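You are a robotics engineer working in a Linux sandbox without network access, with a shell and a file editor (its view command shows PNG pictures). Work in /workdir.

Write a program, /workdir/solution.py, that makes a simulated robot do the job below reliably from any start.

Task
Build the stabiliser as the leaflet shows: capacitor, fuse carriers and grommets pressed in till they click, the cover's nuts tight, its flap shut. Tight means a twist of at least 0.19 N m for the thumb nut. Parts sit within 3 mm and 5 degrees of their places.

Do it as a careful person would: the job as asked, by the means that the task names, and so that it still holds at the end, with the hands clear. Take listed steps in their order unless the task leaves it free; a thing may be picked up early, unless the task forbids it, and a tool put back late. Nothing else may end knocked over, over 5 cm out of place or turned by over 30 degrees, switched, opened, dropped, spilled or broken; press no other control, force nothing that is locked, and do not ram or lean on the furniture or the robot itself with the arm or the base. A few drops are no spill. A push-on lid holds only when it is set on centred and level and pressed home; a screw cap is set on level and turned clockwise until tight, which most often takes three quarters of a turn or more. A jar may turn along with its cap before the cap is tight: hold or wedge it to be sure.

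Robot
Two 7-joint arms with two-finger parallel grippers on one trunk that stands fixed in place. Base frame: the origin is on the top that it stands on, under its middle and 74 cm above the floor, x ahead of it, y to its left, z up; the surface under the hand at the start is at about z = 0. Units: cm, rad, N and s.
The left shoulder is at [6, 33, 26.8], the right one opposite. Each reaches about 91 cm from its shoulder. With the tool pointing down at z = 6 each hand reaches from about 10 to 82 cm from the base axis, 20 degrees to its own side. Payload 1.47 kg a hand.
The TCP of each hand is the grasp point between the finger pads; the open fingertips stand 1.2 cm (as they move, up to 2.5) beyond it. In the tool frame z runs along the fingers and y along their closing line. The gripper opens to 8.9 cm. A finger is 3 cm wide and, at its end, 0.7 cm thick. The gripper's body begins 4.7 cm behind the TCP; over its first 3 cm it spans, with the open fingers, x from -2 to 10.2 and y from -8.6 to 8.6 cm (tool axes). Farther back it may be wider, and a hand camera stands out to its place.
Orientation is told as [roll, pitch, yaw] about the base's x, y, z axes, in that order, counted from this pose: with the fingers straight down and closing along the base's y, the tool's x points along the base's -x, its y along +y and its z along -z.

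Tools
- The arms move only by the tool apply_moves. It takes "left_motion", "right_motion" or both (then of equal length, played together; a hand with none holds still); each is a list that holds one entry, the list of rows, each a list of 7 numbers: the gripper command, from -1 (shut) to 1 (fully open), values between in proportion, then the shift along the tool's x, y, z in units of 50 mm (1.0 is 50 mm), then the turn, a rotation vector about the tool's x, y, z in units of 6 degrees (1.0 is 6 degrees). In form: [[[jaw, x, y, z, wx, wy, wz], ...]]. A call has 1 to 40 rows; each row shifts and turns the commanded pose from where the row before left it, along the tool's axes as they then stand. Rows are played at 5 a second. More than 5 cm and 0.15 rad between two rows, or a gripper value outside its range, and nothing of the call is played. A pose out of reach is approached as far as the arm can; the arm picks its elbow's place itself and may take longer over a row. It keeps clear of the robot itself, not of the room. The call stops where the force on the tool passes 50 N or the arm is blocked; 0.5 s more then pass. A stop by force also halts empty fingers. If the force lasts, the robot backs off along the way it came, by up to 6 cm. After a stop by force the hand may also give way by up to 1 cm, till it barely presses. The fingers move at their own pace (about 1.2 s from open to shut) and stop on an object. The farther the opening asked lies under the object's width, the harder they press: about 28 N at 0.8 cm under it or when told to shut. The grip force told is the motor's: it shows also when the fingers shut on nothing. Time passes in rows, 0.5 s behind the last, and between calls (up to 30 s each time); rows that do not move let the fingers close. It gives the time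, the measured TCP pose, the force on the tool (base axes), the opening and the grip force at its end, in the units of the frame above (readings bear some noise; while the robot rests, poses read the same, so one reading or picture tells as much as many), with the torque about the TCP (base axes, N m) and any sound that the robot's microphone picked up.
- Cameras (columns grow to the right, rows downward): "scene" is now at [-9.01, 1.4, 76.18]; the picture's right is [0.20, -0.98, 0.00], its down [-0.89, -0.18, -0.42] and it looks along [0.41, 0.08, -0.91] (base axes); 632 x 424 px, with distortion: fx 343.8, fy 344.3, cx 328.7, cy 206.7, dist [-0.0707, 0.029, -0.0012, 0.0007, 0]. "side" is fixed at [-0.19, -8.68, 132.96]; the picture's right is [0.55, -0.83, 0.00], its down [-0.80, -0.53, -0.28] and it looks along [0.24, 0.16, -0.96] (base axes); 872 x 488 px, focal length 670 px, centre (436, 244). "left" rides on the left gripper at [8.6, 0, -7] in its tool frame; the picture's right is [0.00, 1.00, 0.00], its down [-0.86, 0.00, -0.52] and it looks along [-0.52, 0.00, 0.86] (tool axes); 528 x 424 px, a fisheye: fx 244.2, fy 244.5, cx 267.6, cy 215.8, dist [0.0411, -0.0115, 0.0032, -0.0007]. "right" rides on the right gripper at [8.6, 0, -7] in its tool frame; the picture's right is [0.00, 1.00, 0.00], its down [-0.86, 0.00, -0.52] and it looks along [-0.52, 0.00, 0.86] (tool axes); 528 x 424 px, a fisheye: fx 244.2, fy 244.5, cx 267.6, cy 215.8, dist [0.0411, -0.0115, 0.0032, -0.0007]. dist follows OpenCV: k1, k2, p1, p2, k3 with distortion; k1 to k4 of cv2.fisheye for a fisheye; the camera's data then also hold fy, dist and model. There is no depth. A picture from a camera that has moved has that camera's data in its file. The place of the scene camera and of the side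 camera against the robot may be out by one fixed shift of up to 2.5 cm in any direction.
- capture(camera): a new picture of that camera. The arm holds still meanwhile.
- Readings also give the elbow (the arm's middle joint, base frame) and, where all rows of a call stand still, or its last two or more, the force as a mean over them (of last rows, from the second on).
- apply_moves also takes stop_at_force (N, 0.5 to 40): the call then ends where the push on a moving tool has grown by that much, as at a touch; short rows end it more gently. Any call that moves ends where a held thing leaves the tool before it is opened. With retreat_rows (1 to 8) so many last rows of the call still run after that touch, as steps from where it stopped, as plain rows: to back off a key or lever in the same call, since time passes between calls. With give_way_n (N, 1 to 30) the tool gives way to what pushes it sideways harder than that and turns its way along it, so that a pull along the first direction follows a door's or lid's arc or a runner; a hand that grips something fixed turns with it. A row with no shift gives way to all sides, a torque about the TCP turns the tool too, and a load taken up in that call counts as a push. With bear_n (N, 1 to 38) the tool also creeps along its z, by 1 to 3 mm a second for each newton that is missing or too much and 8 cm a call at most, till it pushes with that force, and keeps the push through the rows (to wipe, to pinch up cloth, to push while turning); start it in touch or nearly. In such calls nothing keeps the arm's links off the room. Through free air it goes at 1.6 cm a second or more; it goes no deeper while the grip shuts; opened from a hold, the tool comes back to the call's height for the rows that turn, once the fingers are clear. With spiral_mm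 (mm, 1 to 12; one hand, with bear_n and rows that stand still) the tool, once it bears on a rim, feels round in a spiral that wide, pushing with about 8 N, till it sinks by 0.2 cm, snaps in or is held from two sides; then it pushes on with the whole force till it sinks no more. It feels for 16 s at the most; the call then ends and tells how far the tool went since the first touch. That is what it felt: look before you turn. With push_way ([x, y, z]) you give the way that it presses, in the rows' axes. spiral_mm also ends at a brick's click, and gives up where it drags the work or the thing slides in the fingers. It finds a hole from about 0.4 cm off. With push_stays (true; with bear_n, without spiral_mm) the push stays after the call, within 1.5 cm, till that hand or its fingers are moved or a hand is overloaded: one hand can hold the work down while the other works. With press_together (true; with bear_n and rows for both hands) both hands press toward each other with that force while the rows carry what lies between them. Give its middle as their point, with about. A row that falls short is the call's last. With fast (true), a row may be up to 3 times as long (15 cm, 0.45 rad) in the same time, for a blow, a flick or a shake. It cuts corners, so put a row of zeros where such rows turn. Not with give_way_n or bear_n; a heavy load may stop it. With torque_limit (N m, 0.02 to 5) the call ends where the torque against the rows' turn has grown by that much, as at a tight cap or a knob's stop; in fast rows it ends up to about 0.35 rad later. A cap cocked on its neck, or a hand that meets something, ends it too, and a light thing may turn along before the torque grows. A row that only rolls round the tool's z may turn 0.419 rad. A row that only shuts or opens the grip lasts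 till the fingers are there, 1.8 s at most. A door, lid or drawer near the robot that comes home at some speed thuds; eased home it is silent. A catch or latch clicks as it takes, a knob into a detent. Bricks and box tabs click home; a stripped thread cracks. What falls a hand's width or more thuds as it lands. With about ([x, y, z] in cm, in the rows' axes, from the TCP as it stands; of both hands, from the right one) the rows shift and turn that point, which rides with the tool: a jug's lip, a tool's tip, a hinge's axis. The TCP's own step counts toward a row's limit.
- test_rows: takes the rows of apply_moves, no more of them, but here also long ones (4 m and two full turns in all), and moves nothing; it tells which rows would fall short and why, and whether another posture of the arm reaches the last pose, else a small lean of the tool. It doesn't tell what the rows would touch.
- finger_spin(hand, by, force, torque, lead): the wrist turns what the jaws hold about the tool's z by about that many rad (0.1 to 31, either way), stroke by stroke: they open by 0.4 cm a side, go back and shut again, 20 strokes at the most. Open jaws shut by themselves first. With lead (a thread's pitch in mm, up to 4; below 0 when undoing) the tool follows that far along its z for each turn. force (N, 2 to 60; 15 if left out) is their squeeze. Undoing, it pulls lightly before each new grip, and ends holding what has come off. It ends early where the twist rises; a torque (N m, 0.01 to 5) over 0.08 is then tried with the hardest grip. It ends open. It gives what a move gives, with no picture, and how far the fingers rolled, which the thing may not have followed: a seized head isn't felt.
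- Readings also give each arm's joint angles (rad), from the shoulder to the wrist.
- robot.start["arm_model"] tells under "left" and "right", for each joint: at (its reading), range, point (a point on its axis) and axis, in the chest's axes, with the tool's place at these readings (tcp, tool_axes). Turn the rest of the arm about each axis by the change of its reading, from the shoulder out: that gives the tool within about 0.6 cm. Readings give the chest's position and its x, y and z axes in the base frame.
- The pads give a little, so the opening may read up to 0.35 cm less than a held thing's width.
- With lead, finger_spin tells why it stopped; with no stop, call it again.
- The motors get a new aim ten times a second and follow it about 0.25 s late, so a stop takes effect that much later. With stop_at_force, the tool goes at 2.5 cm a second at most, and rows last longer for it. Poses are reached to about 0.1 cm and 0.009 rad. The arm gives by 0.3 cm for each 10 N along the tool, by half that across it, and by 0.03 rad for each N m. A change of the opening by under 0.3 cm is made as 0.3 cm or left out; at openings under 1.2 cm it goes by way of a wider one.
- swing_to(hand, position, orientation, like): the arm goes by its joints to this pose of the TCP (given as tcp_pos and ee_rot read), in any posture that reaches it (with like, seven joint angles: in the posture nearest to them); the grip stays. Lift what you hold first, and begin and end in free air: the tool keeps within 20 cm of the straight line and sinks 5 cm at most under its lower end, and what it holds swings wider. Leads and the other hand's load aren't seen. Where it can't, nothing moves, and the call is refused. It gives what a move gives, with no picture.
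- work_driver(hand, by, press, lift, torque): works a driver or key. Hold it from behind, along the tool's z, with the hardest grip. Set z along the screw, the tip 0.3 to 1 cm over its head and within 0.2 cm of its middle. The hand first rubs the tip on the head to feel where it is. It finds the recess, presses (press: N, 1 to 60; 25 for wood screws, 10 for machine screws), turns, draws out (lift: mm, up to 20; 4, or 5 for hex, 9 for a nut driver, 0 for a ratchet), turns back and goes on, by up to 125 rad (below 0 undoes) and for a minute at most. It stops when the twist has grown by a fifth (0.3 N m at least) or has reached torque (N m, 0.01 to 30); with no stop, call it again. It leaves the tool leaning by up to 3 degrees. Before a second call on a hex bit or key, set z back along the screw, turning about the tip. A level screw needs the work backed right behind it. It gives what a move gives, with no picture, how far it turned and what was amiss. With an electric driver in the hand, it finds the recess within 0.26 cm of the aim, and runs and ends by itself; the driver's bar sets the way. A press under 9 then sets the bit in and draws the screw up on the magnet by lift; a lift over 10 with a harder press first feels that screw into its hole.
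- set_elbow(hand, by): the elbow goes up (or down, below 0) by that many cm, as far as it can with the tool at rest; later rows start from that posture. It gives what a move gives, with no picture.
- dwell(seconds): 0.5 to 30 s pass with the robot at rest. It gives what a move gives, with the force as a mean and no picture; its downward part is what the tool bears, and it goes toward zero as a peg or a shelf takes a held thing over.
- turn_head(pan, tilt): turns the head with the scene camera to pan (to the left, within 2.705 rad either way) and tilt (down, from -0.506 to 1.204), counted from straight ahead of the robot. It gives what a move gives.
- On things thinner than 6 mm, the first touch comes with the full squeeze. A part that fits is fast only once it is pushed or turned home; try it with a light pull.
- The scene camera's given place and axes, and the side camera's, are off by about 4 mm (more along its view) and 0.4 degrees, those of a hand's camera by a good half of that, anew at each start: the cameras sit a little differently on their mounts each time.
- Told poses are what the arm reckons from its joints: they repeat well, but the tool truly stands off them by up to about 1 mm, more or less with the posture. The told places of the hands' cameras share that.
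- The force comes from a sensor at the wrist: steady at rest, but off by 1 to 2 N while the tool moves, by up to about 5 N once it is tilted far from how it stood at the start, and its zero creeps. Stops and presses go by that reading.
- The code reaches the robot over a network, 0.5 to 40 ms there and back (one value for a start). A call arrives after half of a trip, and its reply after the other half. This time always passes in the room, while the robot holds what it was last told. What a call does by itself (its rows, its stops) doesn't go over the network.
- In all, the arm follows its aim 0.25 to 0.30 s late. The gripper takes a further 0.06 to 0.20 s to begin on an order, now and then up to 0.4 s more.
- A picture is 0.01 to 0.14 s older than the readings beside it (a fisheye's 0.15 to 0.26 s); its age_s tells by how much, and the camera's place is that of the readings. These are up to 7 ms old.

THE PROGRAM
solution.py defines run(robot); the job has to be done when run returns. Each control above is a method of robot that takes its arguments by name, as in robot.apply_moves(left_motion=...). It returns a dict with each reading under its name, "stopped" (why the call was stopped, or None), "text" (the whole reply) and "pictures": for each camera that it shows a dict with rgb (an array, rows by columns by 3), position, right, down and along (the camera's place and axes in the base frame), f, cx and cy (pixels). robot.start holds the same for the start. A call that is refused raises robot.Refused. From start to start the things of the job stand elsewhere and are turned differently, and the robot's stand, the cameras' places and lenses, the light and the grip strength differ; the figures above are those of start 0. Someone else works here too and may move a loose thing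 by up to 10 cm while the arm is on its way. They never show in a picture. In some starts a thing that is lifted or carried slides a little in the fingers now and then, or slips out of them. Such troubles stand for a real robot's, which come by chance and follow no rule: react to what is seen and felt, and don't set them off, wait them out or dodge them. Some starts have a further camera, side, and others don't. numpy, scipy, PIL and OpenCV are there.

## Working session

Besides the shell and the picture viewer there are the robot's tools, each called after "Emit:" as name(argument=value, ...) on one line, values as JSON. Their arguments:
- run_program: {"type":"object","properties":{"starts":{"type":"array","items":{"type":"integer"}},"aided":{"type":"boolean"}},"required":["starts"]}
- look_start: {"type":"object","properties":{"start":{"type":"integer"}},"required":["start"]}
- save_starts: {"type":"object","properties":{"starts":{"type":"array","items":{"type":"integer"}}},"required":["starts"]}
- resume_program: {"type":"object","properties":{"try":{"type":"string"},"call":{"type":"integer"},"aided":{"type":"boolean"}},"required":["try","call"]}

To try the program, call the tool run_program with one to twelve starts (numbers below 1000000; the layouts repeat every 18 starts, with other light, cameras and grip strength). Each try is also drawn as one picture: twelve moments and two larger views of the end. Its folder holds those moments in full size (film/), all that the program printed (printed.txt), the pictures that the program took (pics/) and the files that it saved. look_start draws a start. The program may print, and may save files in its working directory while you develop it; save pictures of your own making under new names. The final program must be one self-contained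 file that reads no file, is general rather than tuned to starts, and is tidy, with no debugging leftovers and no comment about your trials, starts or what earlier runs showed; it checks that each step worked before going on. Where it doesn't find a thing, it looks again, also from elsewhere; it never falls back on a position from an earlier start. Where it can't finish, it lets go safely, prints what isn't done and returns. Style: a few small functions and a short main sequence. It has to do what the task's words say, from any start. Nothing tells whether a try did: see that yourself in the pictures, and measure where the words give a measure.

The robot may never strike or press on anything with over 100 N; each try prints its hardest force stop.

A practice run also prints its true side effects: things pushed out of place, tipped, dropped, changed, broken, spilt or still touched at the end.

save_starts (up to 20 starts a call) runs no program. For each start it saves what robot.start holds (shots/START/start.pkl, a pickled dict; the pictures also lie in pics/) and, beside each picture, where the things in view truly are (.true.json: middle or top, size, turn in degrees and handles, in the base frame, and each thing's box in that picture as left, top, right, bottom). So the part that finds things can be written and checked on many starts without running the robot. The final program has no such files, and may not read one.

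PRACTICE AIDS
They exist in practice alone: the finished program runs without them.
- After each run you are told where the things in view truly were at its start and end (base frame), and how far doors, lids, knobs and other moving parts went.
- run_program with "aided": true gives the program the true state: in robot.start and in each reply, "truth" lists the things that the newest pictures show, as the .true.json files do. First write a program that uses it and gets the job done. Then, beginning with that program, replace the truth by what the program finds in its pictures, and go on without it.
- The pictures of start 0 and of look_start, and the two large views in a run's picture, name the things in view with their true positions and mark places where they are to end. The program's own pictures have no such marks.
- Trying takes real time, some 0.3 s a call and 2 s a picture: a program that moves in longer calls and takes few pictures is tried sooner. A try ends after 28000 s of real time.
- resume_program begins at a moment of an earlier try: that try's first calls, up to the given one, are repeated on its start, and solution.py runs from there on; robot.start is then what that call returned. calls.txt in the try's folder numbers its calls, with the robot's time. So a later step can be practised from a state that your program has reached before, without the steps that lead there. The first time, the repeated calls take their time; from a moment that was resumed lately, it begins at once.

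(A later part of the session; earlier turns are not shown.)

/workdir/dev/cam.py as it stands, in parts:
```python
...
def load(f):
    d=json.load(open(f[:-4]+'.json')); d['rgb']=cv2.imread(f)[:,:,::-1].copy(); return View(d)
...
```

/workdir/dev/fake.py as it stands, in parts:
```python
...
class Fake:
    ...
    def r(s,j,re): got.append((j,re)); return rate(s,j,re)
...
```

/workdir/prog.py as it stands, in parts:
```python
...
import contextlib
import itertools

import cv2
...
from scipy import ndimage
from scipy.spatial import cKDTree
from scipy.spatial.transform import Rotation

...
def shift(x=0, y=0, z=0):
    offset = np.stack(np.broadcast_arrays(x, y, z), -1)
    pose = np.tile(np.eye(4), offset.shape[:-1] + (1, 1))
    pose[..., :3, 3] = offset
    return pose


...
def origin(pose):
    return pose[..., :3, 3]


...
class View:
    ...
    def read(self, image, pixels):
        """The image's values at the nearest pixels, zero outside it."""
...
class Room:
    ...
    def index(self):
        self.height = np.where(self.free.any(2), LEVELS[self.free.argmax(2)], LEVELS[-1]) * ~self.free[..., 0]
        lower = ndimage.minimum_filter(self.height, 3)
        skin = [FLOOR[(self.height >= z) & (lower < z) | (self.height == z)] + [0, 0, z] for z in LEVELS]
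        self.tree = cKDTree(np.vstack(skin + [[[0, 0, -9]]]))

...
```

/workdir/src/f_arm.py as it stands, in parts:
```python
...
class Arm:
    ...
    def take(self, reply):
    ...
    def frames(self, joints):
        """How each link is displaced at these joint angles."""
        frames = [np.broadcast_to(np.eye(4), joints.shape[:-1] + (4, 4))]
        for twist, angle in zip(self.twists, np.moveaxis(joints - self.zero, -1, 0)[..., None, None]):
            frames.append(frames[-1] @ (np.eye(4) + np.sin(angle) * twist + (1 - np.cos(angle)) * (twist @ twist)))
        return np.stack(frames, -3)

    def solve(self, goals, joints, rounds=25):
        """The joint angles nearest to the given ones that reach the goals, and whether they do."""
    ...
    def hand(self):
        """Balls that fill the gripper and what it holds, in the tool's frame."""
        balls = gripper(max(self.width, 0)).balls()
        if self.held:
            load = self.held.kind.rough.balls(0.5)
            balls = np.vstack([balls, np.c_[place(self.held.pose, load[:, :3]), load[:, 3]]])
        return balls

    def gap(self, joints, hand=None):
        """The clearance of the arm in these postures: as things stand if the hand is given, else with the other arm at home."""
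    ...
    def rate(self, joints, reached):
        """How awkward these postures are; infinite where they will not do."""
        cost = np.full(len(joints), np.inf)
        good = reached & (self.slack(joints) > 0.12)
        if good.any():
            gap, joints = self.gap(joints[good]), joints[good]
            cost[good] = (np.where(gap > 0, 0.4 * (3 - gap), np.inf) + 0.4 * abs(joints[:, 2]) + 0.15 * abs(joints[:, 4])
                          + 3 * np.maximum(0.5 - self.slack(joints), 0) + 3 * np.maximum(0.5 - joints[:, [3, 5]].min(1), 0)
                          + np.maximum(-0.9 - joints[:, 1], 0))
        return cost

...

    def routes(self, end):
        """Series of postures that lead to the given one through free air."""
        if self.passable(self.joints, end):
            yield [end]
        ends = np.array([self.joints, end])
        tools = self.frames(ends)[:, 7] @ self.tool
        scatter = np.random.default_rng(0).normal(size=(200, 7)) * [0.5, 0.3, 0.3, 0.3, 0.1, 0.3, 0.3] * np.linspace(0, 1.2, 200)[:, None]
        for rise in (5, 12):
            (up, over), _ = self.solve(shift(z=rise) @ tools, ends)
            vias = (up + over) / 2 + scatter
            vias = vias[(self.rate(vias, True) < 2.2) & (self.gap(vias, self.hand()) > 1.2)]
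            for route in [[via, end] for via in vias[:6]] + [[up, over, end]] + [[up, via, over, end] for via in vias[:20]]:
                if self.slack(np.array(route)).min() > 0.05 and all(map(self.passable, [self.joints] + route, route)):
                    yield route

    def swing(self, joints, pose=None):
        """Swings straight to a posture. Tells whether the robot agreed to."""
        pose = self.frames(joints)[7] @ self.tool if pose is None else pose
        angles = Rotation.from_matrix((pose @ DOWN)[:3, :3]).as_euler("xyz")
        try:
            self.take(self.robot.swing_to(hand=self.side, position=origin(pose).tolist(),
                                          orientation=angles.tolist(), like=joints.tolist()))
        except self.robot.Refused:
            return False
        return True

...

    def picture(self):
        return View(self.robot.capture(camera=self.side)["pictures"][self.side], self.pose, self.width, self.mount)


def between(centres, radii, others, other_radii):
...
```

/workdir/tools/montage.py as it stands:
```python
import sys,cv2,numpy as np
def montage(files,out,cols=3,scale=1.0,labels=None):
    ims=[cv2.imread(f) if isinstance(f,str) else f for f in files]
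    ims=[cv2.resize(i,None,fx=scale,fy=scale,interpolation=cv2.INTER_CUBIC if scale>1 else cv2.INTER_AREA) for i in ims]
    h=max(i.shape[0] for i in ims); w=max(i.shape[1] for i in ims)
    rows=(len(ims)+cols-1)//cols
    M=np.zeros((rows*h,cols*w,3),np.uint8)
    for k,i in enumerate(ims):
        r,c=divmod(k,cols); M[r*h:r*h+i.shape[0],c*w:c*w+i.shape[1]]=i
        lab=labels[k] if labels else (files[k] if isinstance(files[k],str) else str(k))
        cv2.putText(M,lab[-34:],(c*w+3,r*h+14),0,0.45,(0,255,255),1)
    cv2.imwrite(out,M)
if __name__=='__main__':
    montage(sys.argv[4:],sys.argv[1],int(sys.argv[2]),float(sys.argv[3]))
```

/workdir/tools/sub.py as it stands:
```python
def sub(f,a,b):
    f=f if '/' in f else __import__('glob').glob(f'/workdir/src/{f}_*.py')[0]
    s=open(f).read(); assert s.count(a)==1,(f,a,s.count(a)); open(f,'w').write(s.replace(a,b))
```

```bash
cd /workdir; PYTHONPATH=tools python - <<'E'
from sub import sub
s=open('src/f_arm.py').read()
a=s.index('    def routes(self, end):'); b=s.index('    def swing(self')
s=s[:a]+'''    def web(self, end):
        """Free postures around the way to a given one, the two ends first, and the cost of swinging between any two."""
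        ends, random = np.array([self.joints, end]), np.random.default_rng(0)
        tools = self.frames(ends)[:, 7] @ self.tool
        anchors = np.vstack([self.solve(shift(z=rise) @ tools, ends)[0] for rise in (0, 4, 10, 18)] + [self.home])
        (first, second), (share, scale) = random.choice(anchors, (2, 600)), random.random((2, 600, 1))
        scatter = scale * random.normal(size=(600, 7)) * [0.5, 0.4, 0.5, 0.4, 0.3, 0.4, 0.3]
        nodes = np.vstack([anchors, first + share * (second - first) + scatter])
        gaps, costs = self.gap(nodes, self.hand()), self.rate(nodes, True)
        gaps[:2], costs[:2] = 3, 0
        usable = np.flatnonzero((gaps > 0.3) & (costs < 2.8))[:300]
        nodes, tolls = nodes[usable], 0.1 + np.maximum(1.5 - gaps[usable], 0) + 0.05 * costs[usable]
        return nodes, (nodes[:, None] - nodes) ** 2 @ [1, 1, 0.6, 0.6, 0.2, 0.3, 0.05] + tolls[:, None] + tolls

    def routes(self, end):
        """Series of postures that lead to the given one through free air."""
        if self.passable(self.joints, end):
            yield [end]
        nodes, costs = self.web(end)
        costs[0, 1] = costs[1, 0] = 0
        passable = functools.cache(lambda a, b: self.passable(nodes[a], nodes[b]))
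        for _ in range(150):
            onward, way = dijkstra(costs, indices=1, return_predecessors=True)[1], [0]
            while onward[way[-1]] >= 0:
                way.append(onward[way[-1]])
            blocked = [stage for stage in zip(way, way[1:]) if not passable(*stage)]
            if way[-1] == 1 and not blocked:
                stops, blocked = way[:2], [way[:2]]
                for node in way[2:]:
                    stops[-1:] = [node] if node != 1 != len(stops) - 1 and False else stops[-1:]
                yield [*nodes[stops[1:-1]], end]
            for a, b in blocked:
                costs[a, b] = costs[b, a] = 0

'''+s[b:]
s=s.replace('''                    stops[-1:] = [node] if node != 1 != len(stops) - 1 and False else stops[-1:]
''','''                    stops = stops[:-1 if costs[stops[-2], node] and passable(stops[-2], node) else None] + [node]
''')
open('src/f_arm.py','w').write(s)
sub('a','import itertools\n','import functools\nimport itertools\n')
sub('a','from scipy.spatial import cKDTree\n','from scipy.sparse.csgraph import dijkstra\nfrom scipy.spatial import cKDTree\n')
sub('f','''                          + np.maximum(-0.9 - joints[:, 1], 0))''','''                          + np.maximum(-0.9 - joints[:, 1], 0) + np.maximum(abs(joints[:, 0]) - 1.5, 0))''')
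sub('f','''    def picture(self):
        return''','''    def picture(self):
        """Lets the arm come to rest, as a picture is a little older than its readings, and takes one."""
        self.take(self.robot.dwell(seconds=0.5))
        return''')
E
cat > /tmp/t.py <<'E'
from fake import *
import time
seen=[]
for f in sorted(glob.glob('/workdir/runs/020*/noway*.pkl')):
    a,goal,j=pickle.load(open(f,'rb')); a.room.index()
    key=np.r_[a.joints,j]
    if any(abs(key-k).max()<.15 for k in seen): continue
    seen.append(key)
    g=a.gap(np.array([a.joints,j]),a.hand())
    if g.min()<0: continue
    t=time.time(); r=next(a.routes(j),None)
    print(f[18:-4],a.side[0],g,f'{time.time()-t:.1f}s',r and [(q.round(1).tolist(),origin(a.frames(q)[7]@a.tool).round().tolist()) for q in r[:-1]])
E
tools/py /tmp/t.py
```

```text
start1/noway10_4 l [3. 3.] 0.0s []
start1/noway11_4 r [3. 3.] 0.4s [([0.2, -0.3, 0.5, 1.5, 0.0, 2.1, -1.8], [28.0, -11.0, 48.0])]
start1/noway12_4 l [3.   2.38] 0.0s []
start1/noway4_4 l [3. 3.] 0.2s [([0.9, -0.5, 0.1, 1.9, -0.3, 1.8, 1.8], [28.0, 13.0, 46.0])]
start1/noway6_4 l [3. 3.] 0.2s [([0.7, -0.8, 0.1, 2.2, -0.2, 1.6, 1.5], [28.0, 16.0, 42.0])]
start2/noway11_172 r [0.58 3.  ] 0.2s [([0.7, 0.3, 0.0, 1.4, -0.0, 1.5, -0.8], [47.0, 5.0, 34.0])]
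start2/noway1_27 r [3.   2.98] 1.4s None
start3/noway10_138 l [3.   2.52] 1.9s None
start3/noway11_138 l [3.   2.92] 1.8s None
start3/noway12_138 l [3. 3.] 0.6s [([1.2, -1.0, 0.1, 2.2, -0.1, 1.7, 1.0], [13.0, 12.0, 45.0]), ([1.6, -1.1, 0.3, 2.5, -0.2, 2.0, 0.9], [7.0, 22.0, 34.0])]
start3/noway1_108 l [3. 3.] 0.6s [([1.9, -1.1, 0.0, 2.6, -0.2, 1.9, 1.0], [8.0, 22.0, 30.0])]
start3/noway5_108 l [3. 3.] 0.5s [([1.2, -0.9, 0.2, 2.0, -0.1, 1.8, 0.9], [13.0, 13.0, 49.0]), ([1.5, -1.0, 0.3, 2.3, -0.2, 2.1, 0.8], [6.0, 23.0, 39.0])]
start3/noway6_108 l [3. 3.] 1.8s None
start3/noway7_108 l [3. 3.] 1.1s [([1.5, -0.9, -0.1, 2.2, -0.0, 1.9, 0.6], [11.0, 16.0, 40.0]), ([1.9, -0.9, 0.0, 2.7, -0.3, 1.5, 1.9], [6.0, 13.0, 24.0]), ([2.2, -0.7, -0.0, 2.8, -0.3, 1.5, 2.8], [4.0, 18.0, 17.0])]
start3/noway8_108 l [3. 3.] 0.2s [([1.3, -0.8, -0.0, 2.3, -0.0, 1.7, 0.6], [13.0, 12.0, 38.0]), ([1.8, -0.9, 0.1, 2.5, -0.2, 1.7, 1.9], [5.0, 14.0, 29.0])]
start9/noway3_132 r [2.57 1.65] 0.5s [([-0.0, -0.1, 0.2, 2.1, -0.2, 0.9, 2.0], [54.0, -27.0, 27.0]), ([0.4, 0.0, 0.4, 1.7, -0.2, 0.9, 1.8], [50.0, 9.0, 42.0])]
start9/noway4_132 r [2.57 3.  ] 0.3s [([0.3, -0.0, -0.2, 1.9, 0.4, 0.9, 1.1], [60.0, -23.0, 32.0]), ([0.6, 0.3, -0.1, 1.5, 0.6, 0.5, 0.5], [67.0, 6.0, 43.0]), ([1.0, 0.7, 0.0, 1.4, 1.0, 0.6, -0.1], [40.0, 36.0, 24.0])]
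start9/noway5_132 r [2.57 3.  ] 0.3s [([0.4, 0.0, 0.1, 1.9, -0.3, 0.9, 1.8], [59.0, -14.0, 32.0]), ([0.7, 0.2, -0.0, 1.6, -0.5, 0.7, 1.4], [63.0, 5.0, 41.0]), ([0.9, 0.5, 0.0, 1.4, -0.6, 0.7, 1.2], [52.0, 22.0, 29.0])]
```

```bash
cd /workdir && wc -l src/*.py && ls tools dev runs
```

```text
  175 src/a_shapes.py
   89 src/b_parts.py
   94 src/c_pictures.py
  125 src/d_fitting.py
   93 src/e_room.py
  232 src/f_arm.py
  126 src/g_look.py
  158 src/h_handle.py
  147 src/i_job.py
 1239 total
dev:
__pycache__
cam.py
debug.py
fake.py
kin.py
lib.py
meas.py
xl7.npy
xr7.npy

runs:
002_start0
003_start7
004_start7
005_start7
006_start7
007_start7
008_start7
009_start7
010_start7
011_start21
011_start23
012_start21
012_start23
013_start18
013_start19
013_start20
013_start24
013_start26
013_start27
013_start28
013_start30
013_start31
013_start32
013_start33
013_start35
014_start4
015_start5
015_start6
016_start4
017_start4
018_start4
019_start4
020_start0
020_start1
020_start2
020_start3
020_start7
020_start9

tools:
build.py
dev_solution.py
lg
montage.py
py
sub.py
truth.py
```

```bash
cd /workdir && cat src/a_shapes.py src/b_parts.py src/c_pictures.py
```

```text
"""Builds the voltage stabiliser of the leaflet.

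The hand cameras map the table and find each part by matching a small solid model to their
pictures. A part is then picked up, checked in the fingers and put in its place; one that lies
the wrong way up is first stood up on a free patch of table. Lengths are in cm, poses are 4 x 4
matrices, and most functions take whole stacks of poses at once.
"""
import contextlib
import functools
import itertools

import cv2
import numpy as np
from scipy import ndimage
from scipy.sparse.csgraph import dijkstra
from scipy.spatial import cKDTree
from scipy.spatial.transform import Rotation


class Trouble(Exception):
    """A step did not go as planned."""


class NoWay(Trouble):
    """An arm cannot get to a pose."""


# ---------------------------------------------------------------------------- poses

inv = np.linalg.inv
norm = np.linalg.norm
DOWN = np.diag([-1.0, 1, -1, 1])
CUBE = np.array(list(itertools.product((-1, 1), repeat=3)))


def shift(x=0, y=0, z=0):
    offset = np.stack(np.broadcast_arrays(x, y, z), -1)
    pose = np.tile(np.eye(4), offset.shape[:-1] + (1, 1))
    pose[..., :3, 3] = offset
    return pose


def turn(axis, degrees):
    return nudge(np.radians(degrees)[..., None] * np.eye(6)[3 + "xyz".index(axis)])


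def nudge(step):
    """The pose of a shift and a rotation vector, six numbers in all."""
    step = np.asarray(step, float)
    pose = shift(step[..., 0], step[..., 1], step[..., 2])
    pose[..., :3, :3] = Rotation.from_rotvec(step[..., 3:].reshape(-1, 3)).as_matrix().reshape(step.shape[:-1] + (3, 3))
    return pose


def step_of(pose):
    """The reverse of nudge."""
    spin = Rotation.from_matrix(pose[..., :3, :3].reshape(-1, 3, 3)).as_rotvec()
    return np.concatenate([pose[..., :3, 3], spin.reshape(pose.shape[:-2] + (3,))], -1)


def chain(*stacks):
    """Every product of one pose from each stack."""
    result = np.eye(4)[None]
    for stack in stacks:
        result = (result[:, None] @ np.reshape(stack, (-1, 4, 4))).reshape(-1, 4, 4)
    return result


def place(pose, points):
    return np.asarray(points, float) @ np.swapaxes(pose[..., :3, :3], -1, -2) + pose[..., None, :3, 3]


def origin(pose):
    return pose[..., :3, 3]


def around(count):
    return turn("z", np.arange(count) * 360 / count)


# ---------------------------------------------------------------------------- shapes

def box(colour, x, y, z):
    return colour, *zip(x, y, z), False


def disc(colour, x, y, radius, z):
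    return colour, (x - radius, y - radius, z[0]), (x + radius, y + radius, z[1]), True


def span(middle, half):
    return middle - half, middle + half


class Solid:
    """A shape made of boxes and upright cylinders. Of two colours named, the first is for faces that look up."""

    def __init__(self, *pieces):
        self.pieces = pieces
        colours, low, high, is_round = zip(*pieces)
        self.paints = np.array([name for colour in colours for name in (colour.split()[0], colour.split()[-1])] + ["shade"])
        low, high = np.minimum(low, high), np.maximum(low, high)
        self.middle, self.half, self.round = (high + low) / 2, (high - low) / 2, np.array(is_round)
        self.corners = np.array(list(itertools.product(*zip(low.min(0), high.max(0)))))
        self.centre = self.corners.mean(0)

    def distance(self, points):
        """How far the points are outside the shape."""
        offset = abs(points[..., None, :] - self.middle)
        out = offset - self.half
        radial = norm(offset[..., :2], axis=-1, keepdims=True) - self.half[:, :1]
        out[..., :2] = np.where(self.round[:, None], radial * [1, 0] - [0, 99], out[..., :2])
        return (norm(np.maximum(out, 0), axis=-1) + np.minimum(out.max(-1), 0)).min(-1)

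    def cast(self, poses, eye, rays):
        """How far each ray from the eye goes, and which paint it meets: see paints."""
        eye = place(inv(poses), [eye]).astype(np.float32)
        rays = (rays @ poses[..., :3, :3]).astype(np.float32) + 1e-9
        ways = np.moveaxis(rays, -1, 0).copy()
        depth, piece = np.full(ways.shape[1:], 1e4, np.float32), np.full(ways.shape[1:], -1)
        for k, (middle, half) in enumerate(zip(np.float32(self.middle), np.float32(self.half))):
            offset = np.moveaxis(middle - eye, -1, 0)
            along, reach = offset / ways, (half / abs(ways.T)).T
            if self.round[k]:
                square = (ways[:2] ** 2).sum(0)
                along[:2] = (offset * ways)[:2].sum(0) / square
                chord = along[0] ** 2 + (half[0] ** 2 - (offset[:2] ** 2).sum(0)) / square
                reach[:2] = np.sign(chord) * np.sqrt(abs(chord))
            near, far = (along - reach).max(0), (along + reach).min(0)
            hit = (near < far) & (near < depth) & (near > 0)
            depth[hit], piece[hit] = near[hit], k
        normal = (eye + depth[..., None] * rays - self.middle[piece]) / self.half[piece]
        flat = abs(normal) >= abs(normal).max(-1, keepdims=True)
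        flat[..., :2] |= self.round[piece][..., None] & (abs(normal[..., 2:]) < 0.99)
        flat[..., 2] &= ~flat[..., 0]
        upward = (normal * flat * poses[..., None, 2, :3]).sum(-1) > 0.5
        return depth, np.where(piece < 0, -1, 2 * piece + ~upward)

    def edges(self, spacing):
        """Short strokes along all edges, as their two ends."""
        lines = []
        for middle, half, is_round in zip(self.middle, self.half, self.round):
            rim = around(24)[:, :3, 0] if is_round else np.array([[1, 1, 0], [-1, 1, 0], [-1, -1, 0], [1, -1, 0]])
            top, foot = middle + half * (rim + [0, 0, 1]), middle + half * (rim - [0, 0, 1])
            lines += zip(top, np.roll(top, 1, 0))
            lines += [*zip(foot, np.roll(foot, 1, 0)), *zip(top, foot)] if half[2] > 0.03 or is_round else []
        stops = [np.linspace(a, b, int(norm(a - b) / spacing) + 2) for a, b in lines if norm(a - b) > 0.05]
        return np.vstack([points[:-1] for points in stops]), np.vstack([points[1:] for points in stops])

    def balls(self, least=0.0):
        """Balls (x, y, z, radius) that fill the shape."""
        rows = []
        for middle, half in zip(self.middle, self.half):
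            radius = max(half.min(), least)
            room = np.maximum(half - radius, 0)
            steps = [np.linspace(-r, r, int(np.ceil(1.3 * r / radius)) + 1) for r in room]
            rows += [[*(middle + offset), radius] for offset in itertools.product(*steps)]
        return np.array(rows)


def fingertip(opening):
    """How far the fingers reach beyond the TCP."""
    return np.sqrt(5.8 ** 2 - (opening / 2 - 0.8) ** 2) - 3.3


def gripper(opening):
    tip, pad = fingertip(opening), opening / 2
    fingers = [box("black", span(0, x), (side * (pad + near), side * (pad + far)), (tip - back, tip - front))
               for side in (-1, 1)
               for x, near, far, front, back in ((1.5, 0, 0.7, 0, 0.8), (1.5, 0, 1.25, 0.8, 4),
                                                 (1, 0.2, 3, 4, 6.4), (1, 1.3, 4.7, 6, 8.6))]
    return Solid(*fingers,
                 box("white", span(0, 3), span(0, 5.8), (-11, -4.4)), box("white", span(0, 4.3), span(0, 5.5), (-17, -9)),
                 box("white", (-6.6, -2.6), span(0, 2.6), (-13.6, -7.1)),
                 box("black", (6.8, 11.2), span(0, 2.2), (-10.2, -5.8)), box("black", (3, 8.5), span(0, 1.9), (-13.3, -8.5)))
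# ---------------------------------------------------------------------------- the parts

FUSES, NOTCHES, STUDS = (-2.1, -6.1), (1.4, 6.02), (-9.57, 9.57)
WALLS = [((-10.7, 10.7), (4.8, 5)), ((-10.7, -10.5), (-5, 5)), ((10.5, 10.7), (-5, 5)),
         ((-10.7, 0.56), (-5, -4.8)), ((2.24, 5.18), (-5, -4.8)), ((6.86, 10.7), (-5, -4.8))]
CASE = Solid(box("blue", span(0, 10.7), span(0, 5), (0, 0.3)), box("blue", (0, 7), (-5, -4.8), (0, 3.6)),
             *[box("rim blue", x, y, (0, 6.6)) for x, y in WALLS],
             *[box("white shade", span(x, 1.2), span(0, 2.5), (0.3, 3.4)) for x in FUSES],
             *[box("shade", span(x, 0.175), span(y, 0.556), (3.4, 3.41)) for x in FUSES for y in (-1.4, 1.4)],
             *[box("blue", span(x, 0.9), span(0, 0.9), (0, 6.57)) for x in STUDS],
             *[disc("any", x, 0, 0.25, (6.57, 8.2)) for x in STUDS],
             box("any", span(2.3, 2.25), span(2.3, 1.1), (0.3, 4.95)), box("any", (0.8, 3.8), (0.1, 4.5), (1, 4.2)),
             disc("any", 6.8, 1.4, 1.65, (0.3, 2.27)))
OPEN_FLAP = [box("any", span(-4, 3.75), y, z) for y, z in (((3.1, 4.2), (0.8, 3)), ((3.9, 5), (3, 5.2)), ((4.6, 5.8), (5.2, 7.3)))]
COVER = Solid(*[box("white shade", x, span(0, 5.2), (0.65, 0.8)) for x in ((-0.1, 10.95), (-10.95, -7.9))],
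              *[box("white shade", (-7.9, -0.1), (3.32 * side, 5.2 * side), (0.65, 0.8)) for side in (-1, 1)],
              *[box("any", span(0, 10.95), (5.05 * side, 5.2 * side), (0, 0.65)) for side in (-1, 1)],
              *[box("any", (10.8 * side, 10.95 * side), span(0, 5.2), (0, 0.65)) for side in (-1, 1)],
              box("black soot", span(0.8, 0.55), span(0, 3), (3, 4.2)),
              *[box("any", span(0.8, 0.4), span(y, 0.4), (0.8, 3)) for y in (-2.5, 2.5)],
              *OPEN_FLAP, box("any", span(-4, 0.7), (5, 6.6), (4.8, 6.3)),
              *[disc("any", x, 0, 0.7, (0.8, 1.2)) for x in STUDS],
              *[box("shade", span(5 + 2.39 * column, 1), span(0.757 * row, 0.13), (0.8, 0.81))
                for column in (-1, 0, 1) for row in np.arange(-4.5, 5)])
CAPACITOR = Solid(disc("navy teal", 0, 0, 1.37, (0, 4.45)), disc("steel", 0, 0, 1.33, (4.45, 4.5)))
CARRIER = Solid(box("brown umber", span(0, 0.97), span(0, 2.27), (1.13, 3.47)),
                *[box("brass olive", span(0, 0.1), span(y, 0.5), (0, 1.13)) for y in (-1.4, 1.4)])
GROMMET = Solid(*[box("black soot", span(0, 1.2), (0.2 * side, 0.63 * side), (0, 2.4)) for side in (-1, 1)],
                box("soot", span(0, 0.82), span(0, 0.2), (0.38, 2.38)), box("black soot", span(0, 0.82), span(0, 0.2), (2.38, 2.4)))
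NUT = Solid(disc("brass olive", 0, 0, 1.24, (0.4, 1.4)), disc("brass olive", 0, 0, 0.65, (0, 0.4)), disc("shade", 0, 0, 0.33, (-0.01, 1.41)))


def grips(width, *ways, frame=np.eye(4)):
    """Ways to hold a part, as its width and the tool's pose on it. Each way names the tool's lean and where the fingertips are."""
    return [(width, frame @ shift(x, 0, z) @ turn("y", lean) @ DOWN @ turn("z", roll) @ shift(z=-fingertip(width)))
            for lean, x, z in ways for roll in (0, 180)]


class Kind:
    """A kind of thing: its shape, its telling colours with their heights, and how it may lie and be held."""

    def __init__(self, name, solid, signs, lying=(), symmetry=1, holds=(), stands=(0,), lean=45):
        self.name, self.solid, self.signs, self.turns, self.holds = name, solid, signs, around(symmetry), holds
        self.lean, self.size = lean, norm(solid.corners[0] - solid.centre)
        self.rough = Solid(*[piece for piece, half in zip(solid.pieces, np.sort(solid.half)) if half[1] * half[2] > 0.004 * self.size ** 2])
        self.strokes = [shape.edges(0.1 * self.size ** 0.6) for shape in (solid, self.rough)]
        self.rests, self.stands = self.on_table([("y", 0), *lying]), self.on_table([("y", angle) for angle in stands])

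    def on_table(self, ways):
        centred = np.array([turn(*way) for way in ways]) @ shift(*-self.solid.centre)
        return shift(z=-place(centred, self.solid.corners)[..., 2].min(1)) @ centred

    def fit_cost(self, grip):
        return 0 if -grip[2, 2] > np.cos(np.radians(self.lean + 1)) else np.inf

    def joined(self, part, seat):
        """This kind with a part in it."""
        pieces = [(colour if part is cover else "any", low + origin(seat), high + origin(seat), is_round)
                  for colour, low, high, is_round in part.solid.pieces]
        return Kind(self.name, Solid(*self.solid.pieces, *pieces), [("white", 6.8)] if part is cover else self.signs)


class Thing:
    def __init__(self, kind, pose, raised=False):
        self.kind, self.pose, self.raised = kind, pose, raised

    @property
    def centre(self):
        return place(self.pose, [self.kind.solid.centre])[0]


ACROSS = turn("z", 90)
case = Kind("case", CASE, [("blue", 3)], holds=[hold for x, y in ((2, 4.9), (-4, 4.9), (-2, -4.9))
                                               for hold in grips(0.2, (0, 0, 4.8), (25, 0, 5), (-25, 0, 5), frame=shift(x, y))])
cover = Kind("cover", COVER, [("white", 1.5)],
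             holds=grips(1.08, (0, 0, 2.6), (20, -0.3, 2.5), (-20, 0.3, 2.5), (-33, 0.5, 2.6), (-45, 0.7, 2.7), frame=shift(0.8) @ ACROSS))
capacitor = Kind("capacitor", CAPACITOR, [("steel", 4.5), ("navy", 2.2)], [("y", 90), ("y", 180)], 24,
                 grips(2.76, (0, 0, 2.8), (20, -0.2, 2.8), (45, 0, 2.6), (90, -0.9, 2.25), (135, 0, 1.9)))
carrier = Kind("fuse carrier", CARRIER, [("brown", 1.6)], [("y", 90), ("y", 180), ("x", 90)], 2,
               grips(4.6, (0, 0, 1.5), (20, 0, 1.9), (35, 0.4, 2.1), (45, 0.3, 2.35), (57, 0.1, 2.3), (70, -0.2, 2.3), (90, -0.7, 2.3),
                     (110, -0.2, 2.3), (123, 0.1, 2.3), (135, 0.3, 2.2), (180, 0, 3.1))
               + grips(2, (0, 0, 1.5), (45, 0.3, 2.3), (135, 0.3, 2.25), frame=ACROSS)
               + grips(3.47, (0, 0, -0.7), frame=shift(z=1.735) @ turn("y", 90) @ ACROSS), [90])
grommet = Kind("grommet", GROMMET, [("black", 1.4)], [("y", 90), ("y", 180), ("x", 90)], 2,
               grips(1.27, (0, 0, 0.7), (20, -0.1, 0.9), (33, -0.1, 1.1), (45, 0.1, 1.3), (90, -0.6, 1.2), (135, 0.1, 1.1), (180, 0, 1.7))
               + grips(2.4, (0, 0, 0.7), (25, 0, 0.9), (45, 0.6, 1.3), frame=ACROSS))
nut = Kind("thumb nut", NUT, [("brass", 1.1)], [("y", 90), ("y", 180)], 12,
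           grips(2.48, (0, 0, 0.3), (15, -0.3, 0.65), (30, -0.6, 1), (45, -0.6, 1.3), (85, -0.6, 1.7), (120, -0.8, -0.05)),
           [0, 25, 100], lean=0)
# ---------------------------------------------------------------------------- pictures

class View:
    """A picture with its camera. Colours are told as logarithms, against the green of the table, and with how burnt out they are."""

    def __init__(self, picture, tool=None, opening=0.0, mount=np.eye(4)):
        self.told = shift(*picture["position"])
        axes = np.transpose([picture["right"], picture["down"], picture["along"]])
        self.told[:3, :3] = Rotation.from_matrix(axes).as_matrix()
        self.pose, self.tool = self.told @ mount, tool
        self.focus = np.array([picture["f"], picture.get("fy", picture["f"])])
        self.centre = np.array([picture["cx"], picture["cy"]])
        self.bend, self.fisheye = picture.get("dist", np.zeros(5)), picture.get("model") == "fisheye"
        self.rgb = np.asarray(picture["rgb"], np.float32)
        self.size = np.array(self.rgb.shape[1::-1])
        smooth = np.log(cv2.GaussianBlur(self.rgb, (0, 0), 0.8) + 8)
        self.clear = np.ones(self.rgb.shape[:2], bool)
        if tool is not None:
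            column, row = np.meshgrid(*map(np.arange, self.size)) - self.centre[:, None, None]
            self.clear = (np.hypot(column, row) <= 265) & (row <= 138)
            self.blank(Solid(*gripper(opening).pieces[:8]), tool, [0.15, 0.03, 0.1])
        self.table = self.table_colour(smooth[self.clear][::7])
        self.colour = np.float32(np.dstack([(smooth - self.table) @ TONES.T, np.clip(2 * smooth.mean(2) - 10.1, 0, 1)]))
        self.green = (abs(self.colour[..., 1]) < 0.06) & (abs(self.colour[..., 2]) < 0.08) & self.clear & (abs(self.colour[..., 0] + 0.1) < 0.7)

    def blank(self, solid, pose, margin=0.2):
        """Leaves out the pixels that a shape hides."""
        mask = self.clear.astype(np.uint8)
        for middle, half in zip(solid.middle, solid.half):
            outline = self.project(place(pose, middle + (half + margin) * CUBE))
            cv2.fillConvexPoly(mask, cv2.convexHull(outline.round().astype(np.int32)), 0)
        self.clear = mask > 0

    def table_colour(self, pixels):
        tone = pixels @ TONES.T
        green = np.array([4.4, 0.16, 0.05])
        for width in (0.09, 0.06, 0.05, 0.05):
            pick = norm((tone - green)[:, 1:] * [1.7, 1], axis=1) < width
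            green = np.median(tone[pick], 0) if pick.sum() > 100 else green
        return inv(TONES) @ green

    def project(self, points):
        """Pixels of points; what lies behind the camera goes far outside the picture."""
        local = (points - origin(self.pose)) @ self.pose[:3, :3]
        off_axis = np.hypot(local[..., 0], local[..., 1]) + 1e-9
        angle = np.arctan2(off_axis, local[..., 2])
        k, r = self.bend, angle if self.fisheye else np.tan(np.minimum(angle, 1.5))
        s = r * r
        r = r * (1 + s * (k[0] + s * (k[1] + s * (k[2] + s * k[3]))) if self.fisheye else 1 + s * (k[0] + s * k[1]))
        return local[..., :2] * (np.where(angle < 1.2, r, 9) / off_axis)[..., None] * self.focus + self.centre

    def rays(self, pixels):
        """Directions of a hand camera's pixels."""
        flat = (pixels - self.centre) / self.focus
        angle = r = norm(flat, axis=-1, keepdims=True) + 1e-9
        for _ in range(6):
            angle = r / np.polyval([*self.bend[::-1], 1], angle * angle)
        return np.concatenate([flat / r * np.sin(angle), np.cos(angle)], -1) @ self.pose[:3, :3].T

    def read(self, image, pixels):
        """The image's values at the nearest pixels, zero outside it."""
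        inside = ((pixels >= 0) & (pixels < self.size - 1)).all(-1)
        index = np.where(inside[..., None], pixels + 0.5, 0).astype(int)
        values = image[index[..., 1], index[..., 0]]
        values[~inside] = 0
        return values


TONES = np.array([[1 / 3, 1 / 3, 1 / 3], [-0.5, 1, -0.5], [0.5, 0, -0.5]], np.float32)
GREY = np.array([-0.14, 0], np.float32)
# Brightness, greenness and warmth; their spreads; and the brightness at which glare has washed the colour out.
COLOURS = {"table": (-0.2, 0, 0, 0.55, 0.035, 0.04, 9), "white": (0.85, -0.137, -0.005, 0.25, 0.025, 0.025, 9),
           "blue": (-0.3, -0.105, -0.115, 0.5, 0.03, 0.03, 9), "rim": (0.7, -0.11, -0.09, 0.45, 0.04, 0.06, 9),
           "steel": (0.7, -0.14, -0.025, 0.35, 0.025, 0.035, 9), "grey": (0, -0.1, 0, 0.45, 0.05, 0.04, 9),
           "black": (-0.55, -0.15, -0.022, 0.3, 0.028, 0.025, 9), "soot": (-1.2, -0.1, -0.01, 0.38, 0.05, 0.03, 9),
           "navy": (-0.4, -0.15, -0.3, 0.4, 0.04, 0.1, 0.9), "teal": (-0.45, -0.12, -0.17, 0.35, 0.05, 0.11, 9),
           "brown": (-0.15, -0.25, 0.28, 0.45, 0.035, 0.055, 0.6), "umber": (-0.8, -0.12, 0.19, 0.35, 0.07, 0.1, 9),
           "brass": (0.15, 0.245, 0.6, 0.65, 0.065, 0.1, 9), "olive": (-0.55, 0.13, 0.3, 0.35, 0.11, 0.2, 9),
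           "shade": (-0.9, 0, 0.2, 0.7, 0.2, 0.35, 9), "any": (0, -0.12, 0, 1, 0.08, 0.25, 9)}


def likeness(colours, name):
    """From 0 to 1, how much the colours are like the named one."""
    mean, spread, glare = np.split(np.float32(COLOURS[name]), [3, 6])
    offset = colours[..., :3] - mean
    offset[..., 1:] += (mean[1:] - GREY) * np.clip(colours[..., :1] + 1 - glare, colours[..., 3:] * (name != "table"), 1)
    return (1 + ((offset / spread) ** 2).sum(-1) / 12) ** -4


def evidence(colours, name):
    """From -1 to 1, how much the colours speak for the named one and against the table and the clutter on it."""
    own, table = (likeness(colours, key) / np.prod(COLOURS[key][3:6]) for key in (name, "table"))
    doubt = 0.05 if name in ("white", "blue", "steel", "black", "navy", "brown", "brass") else 0.3
    return np.log(doubt + np.minimum(own / (table * (1 - colours[..., 3]) + 12), 15)) / 3
```

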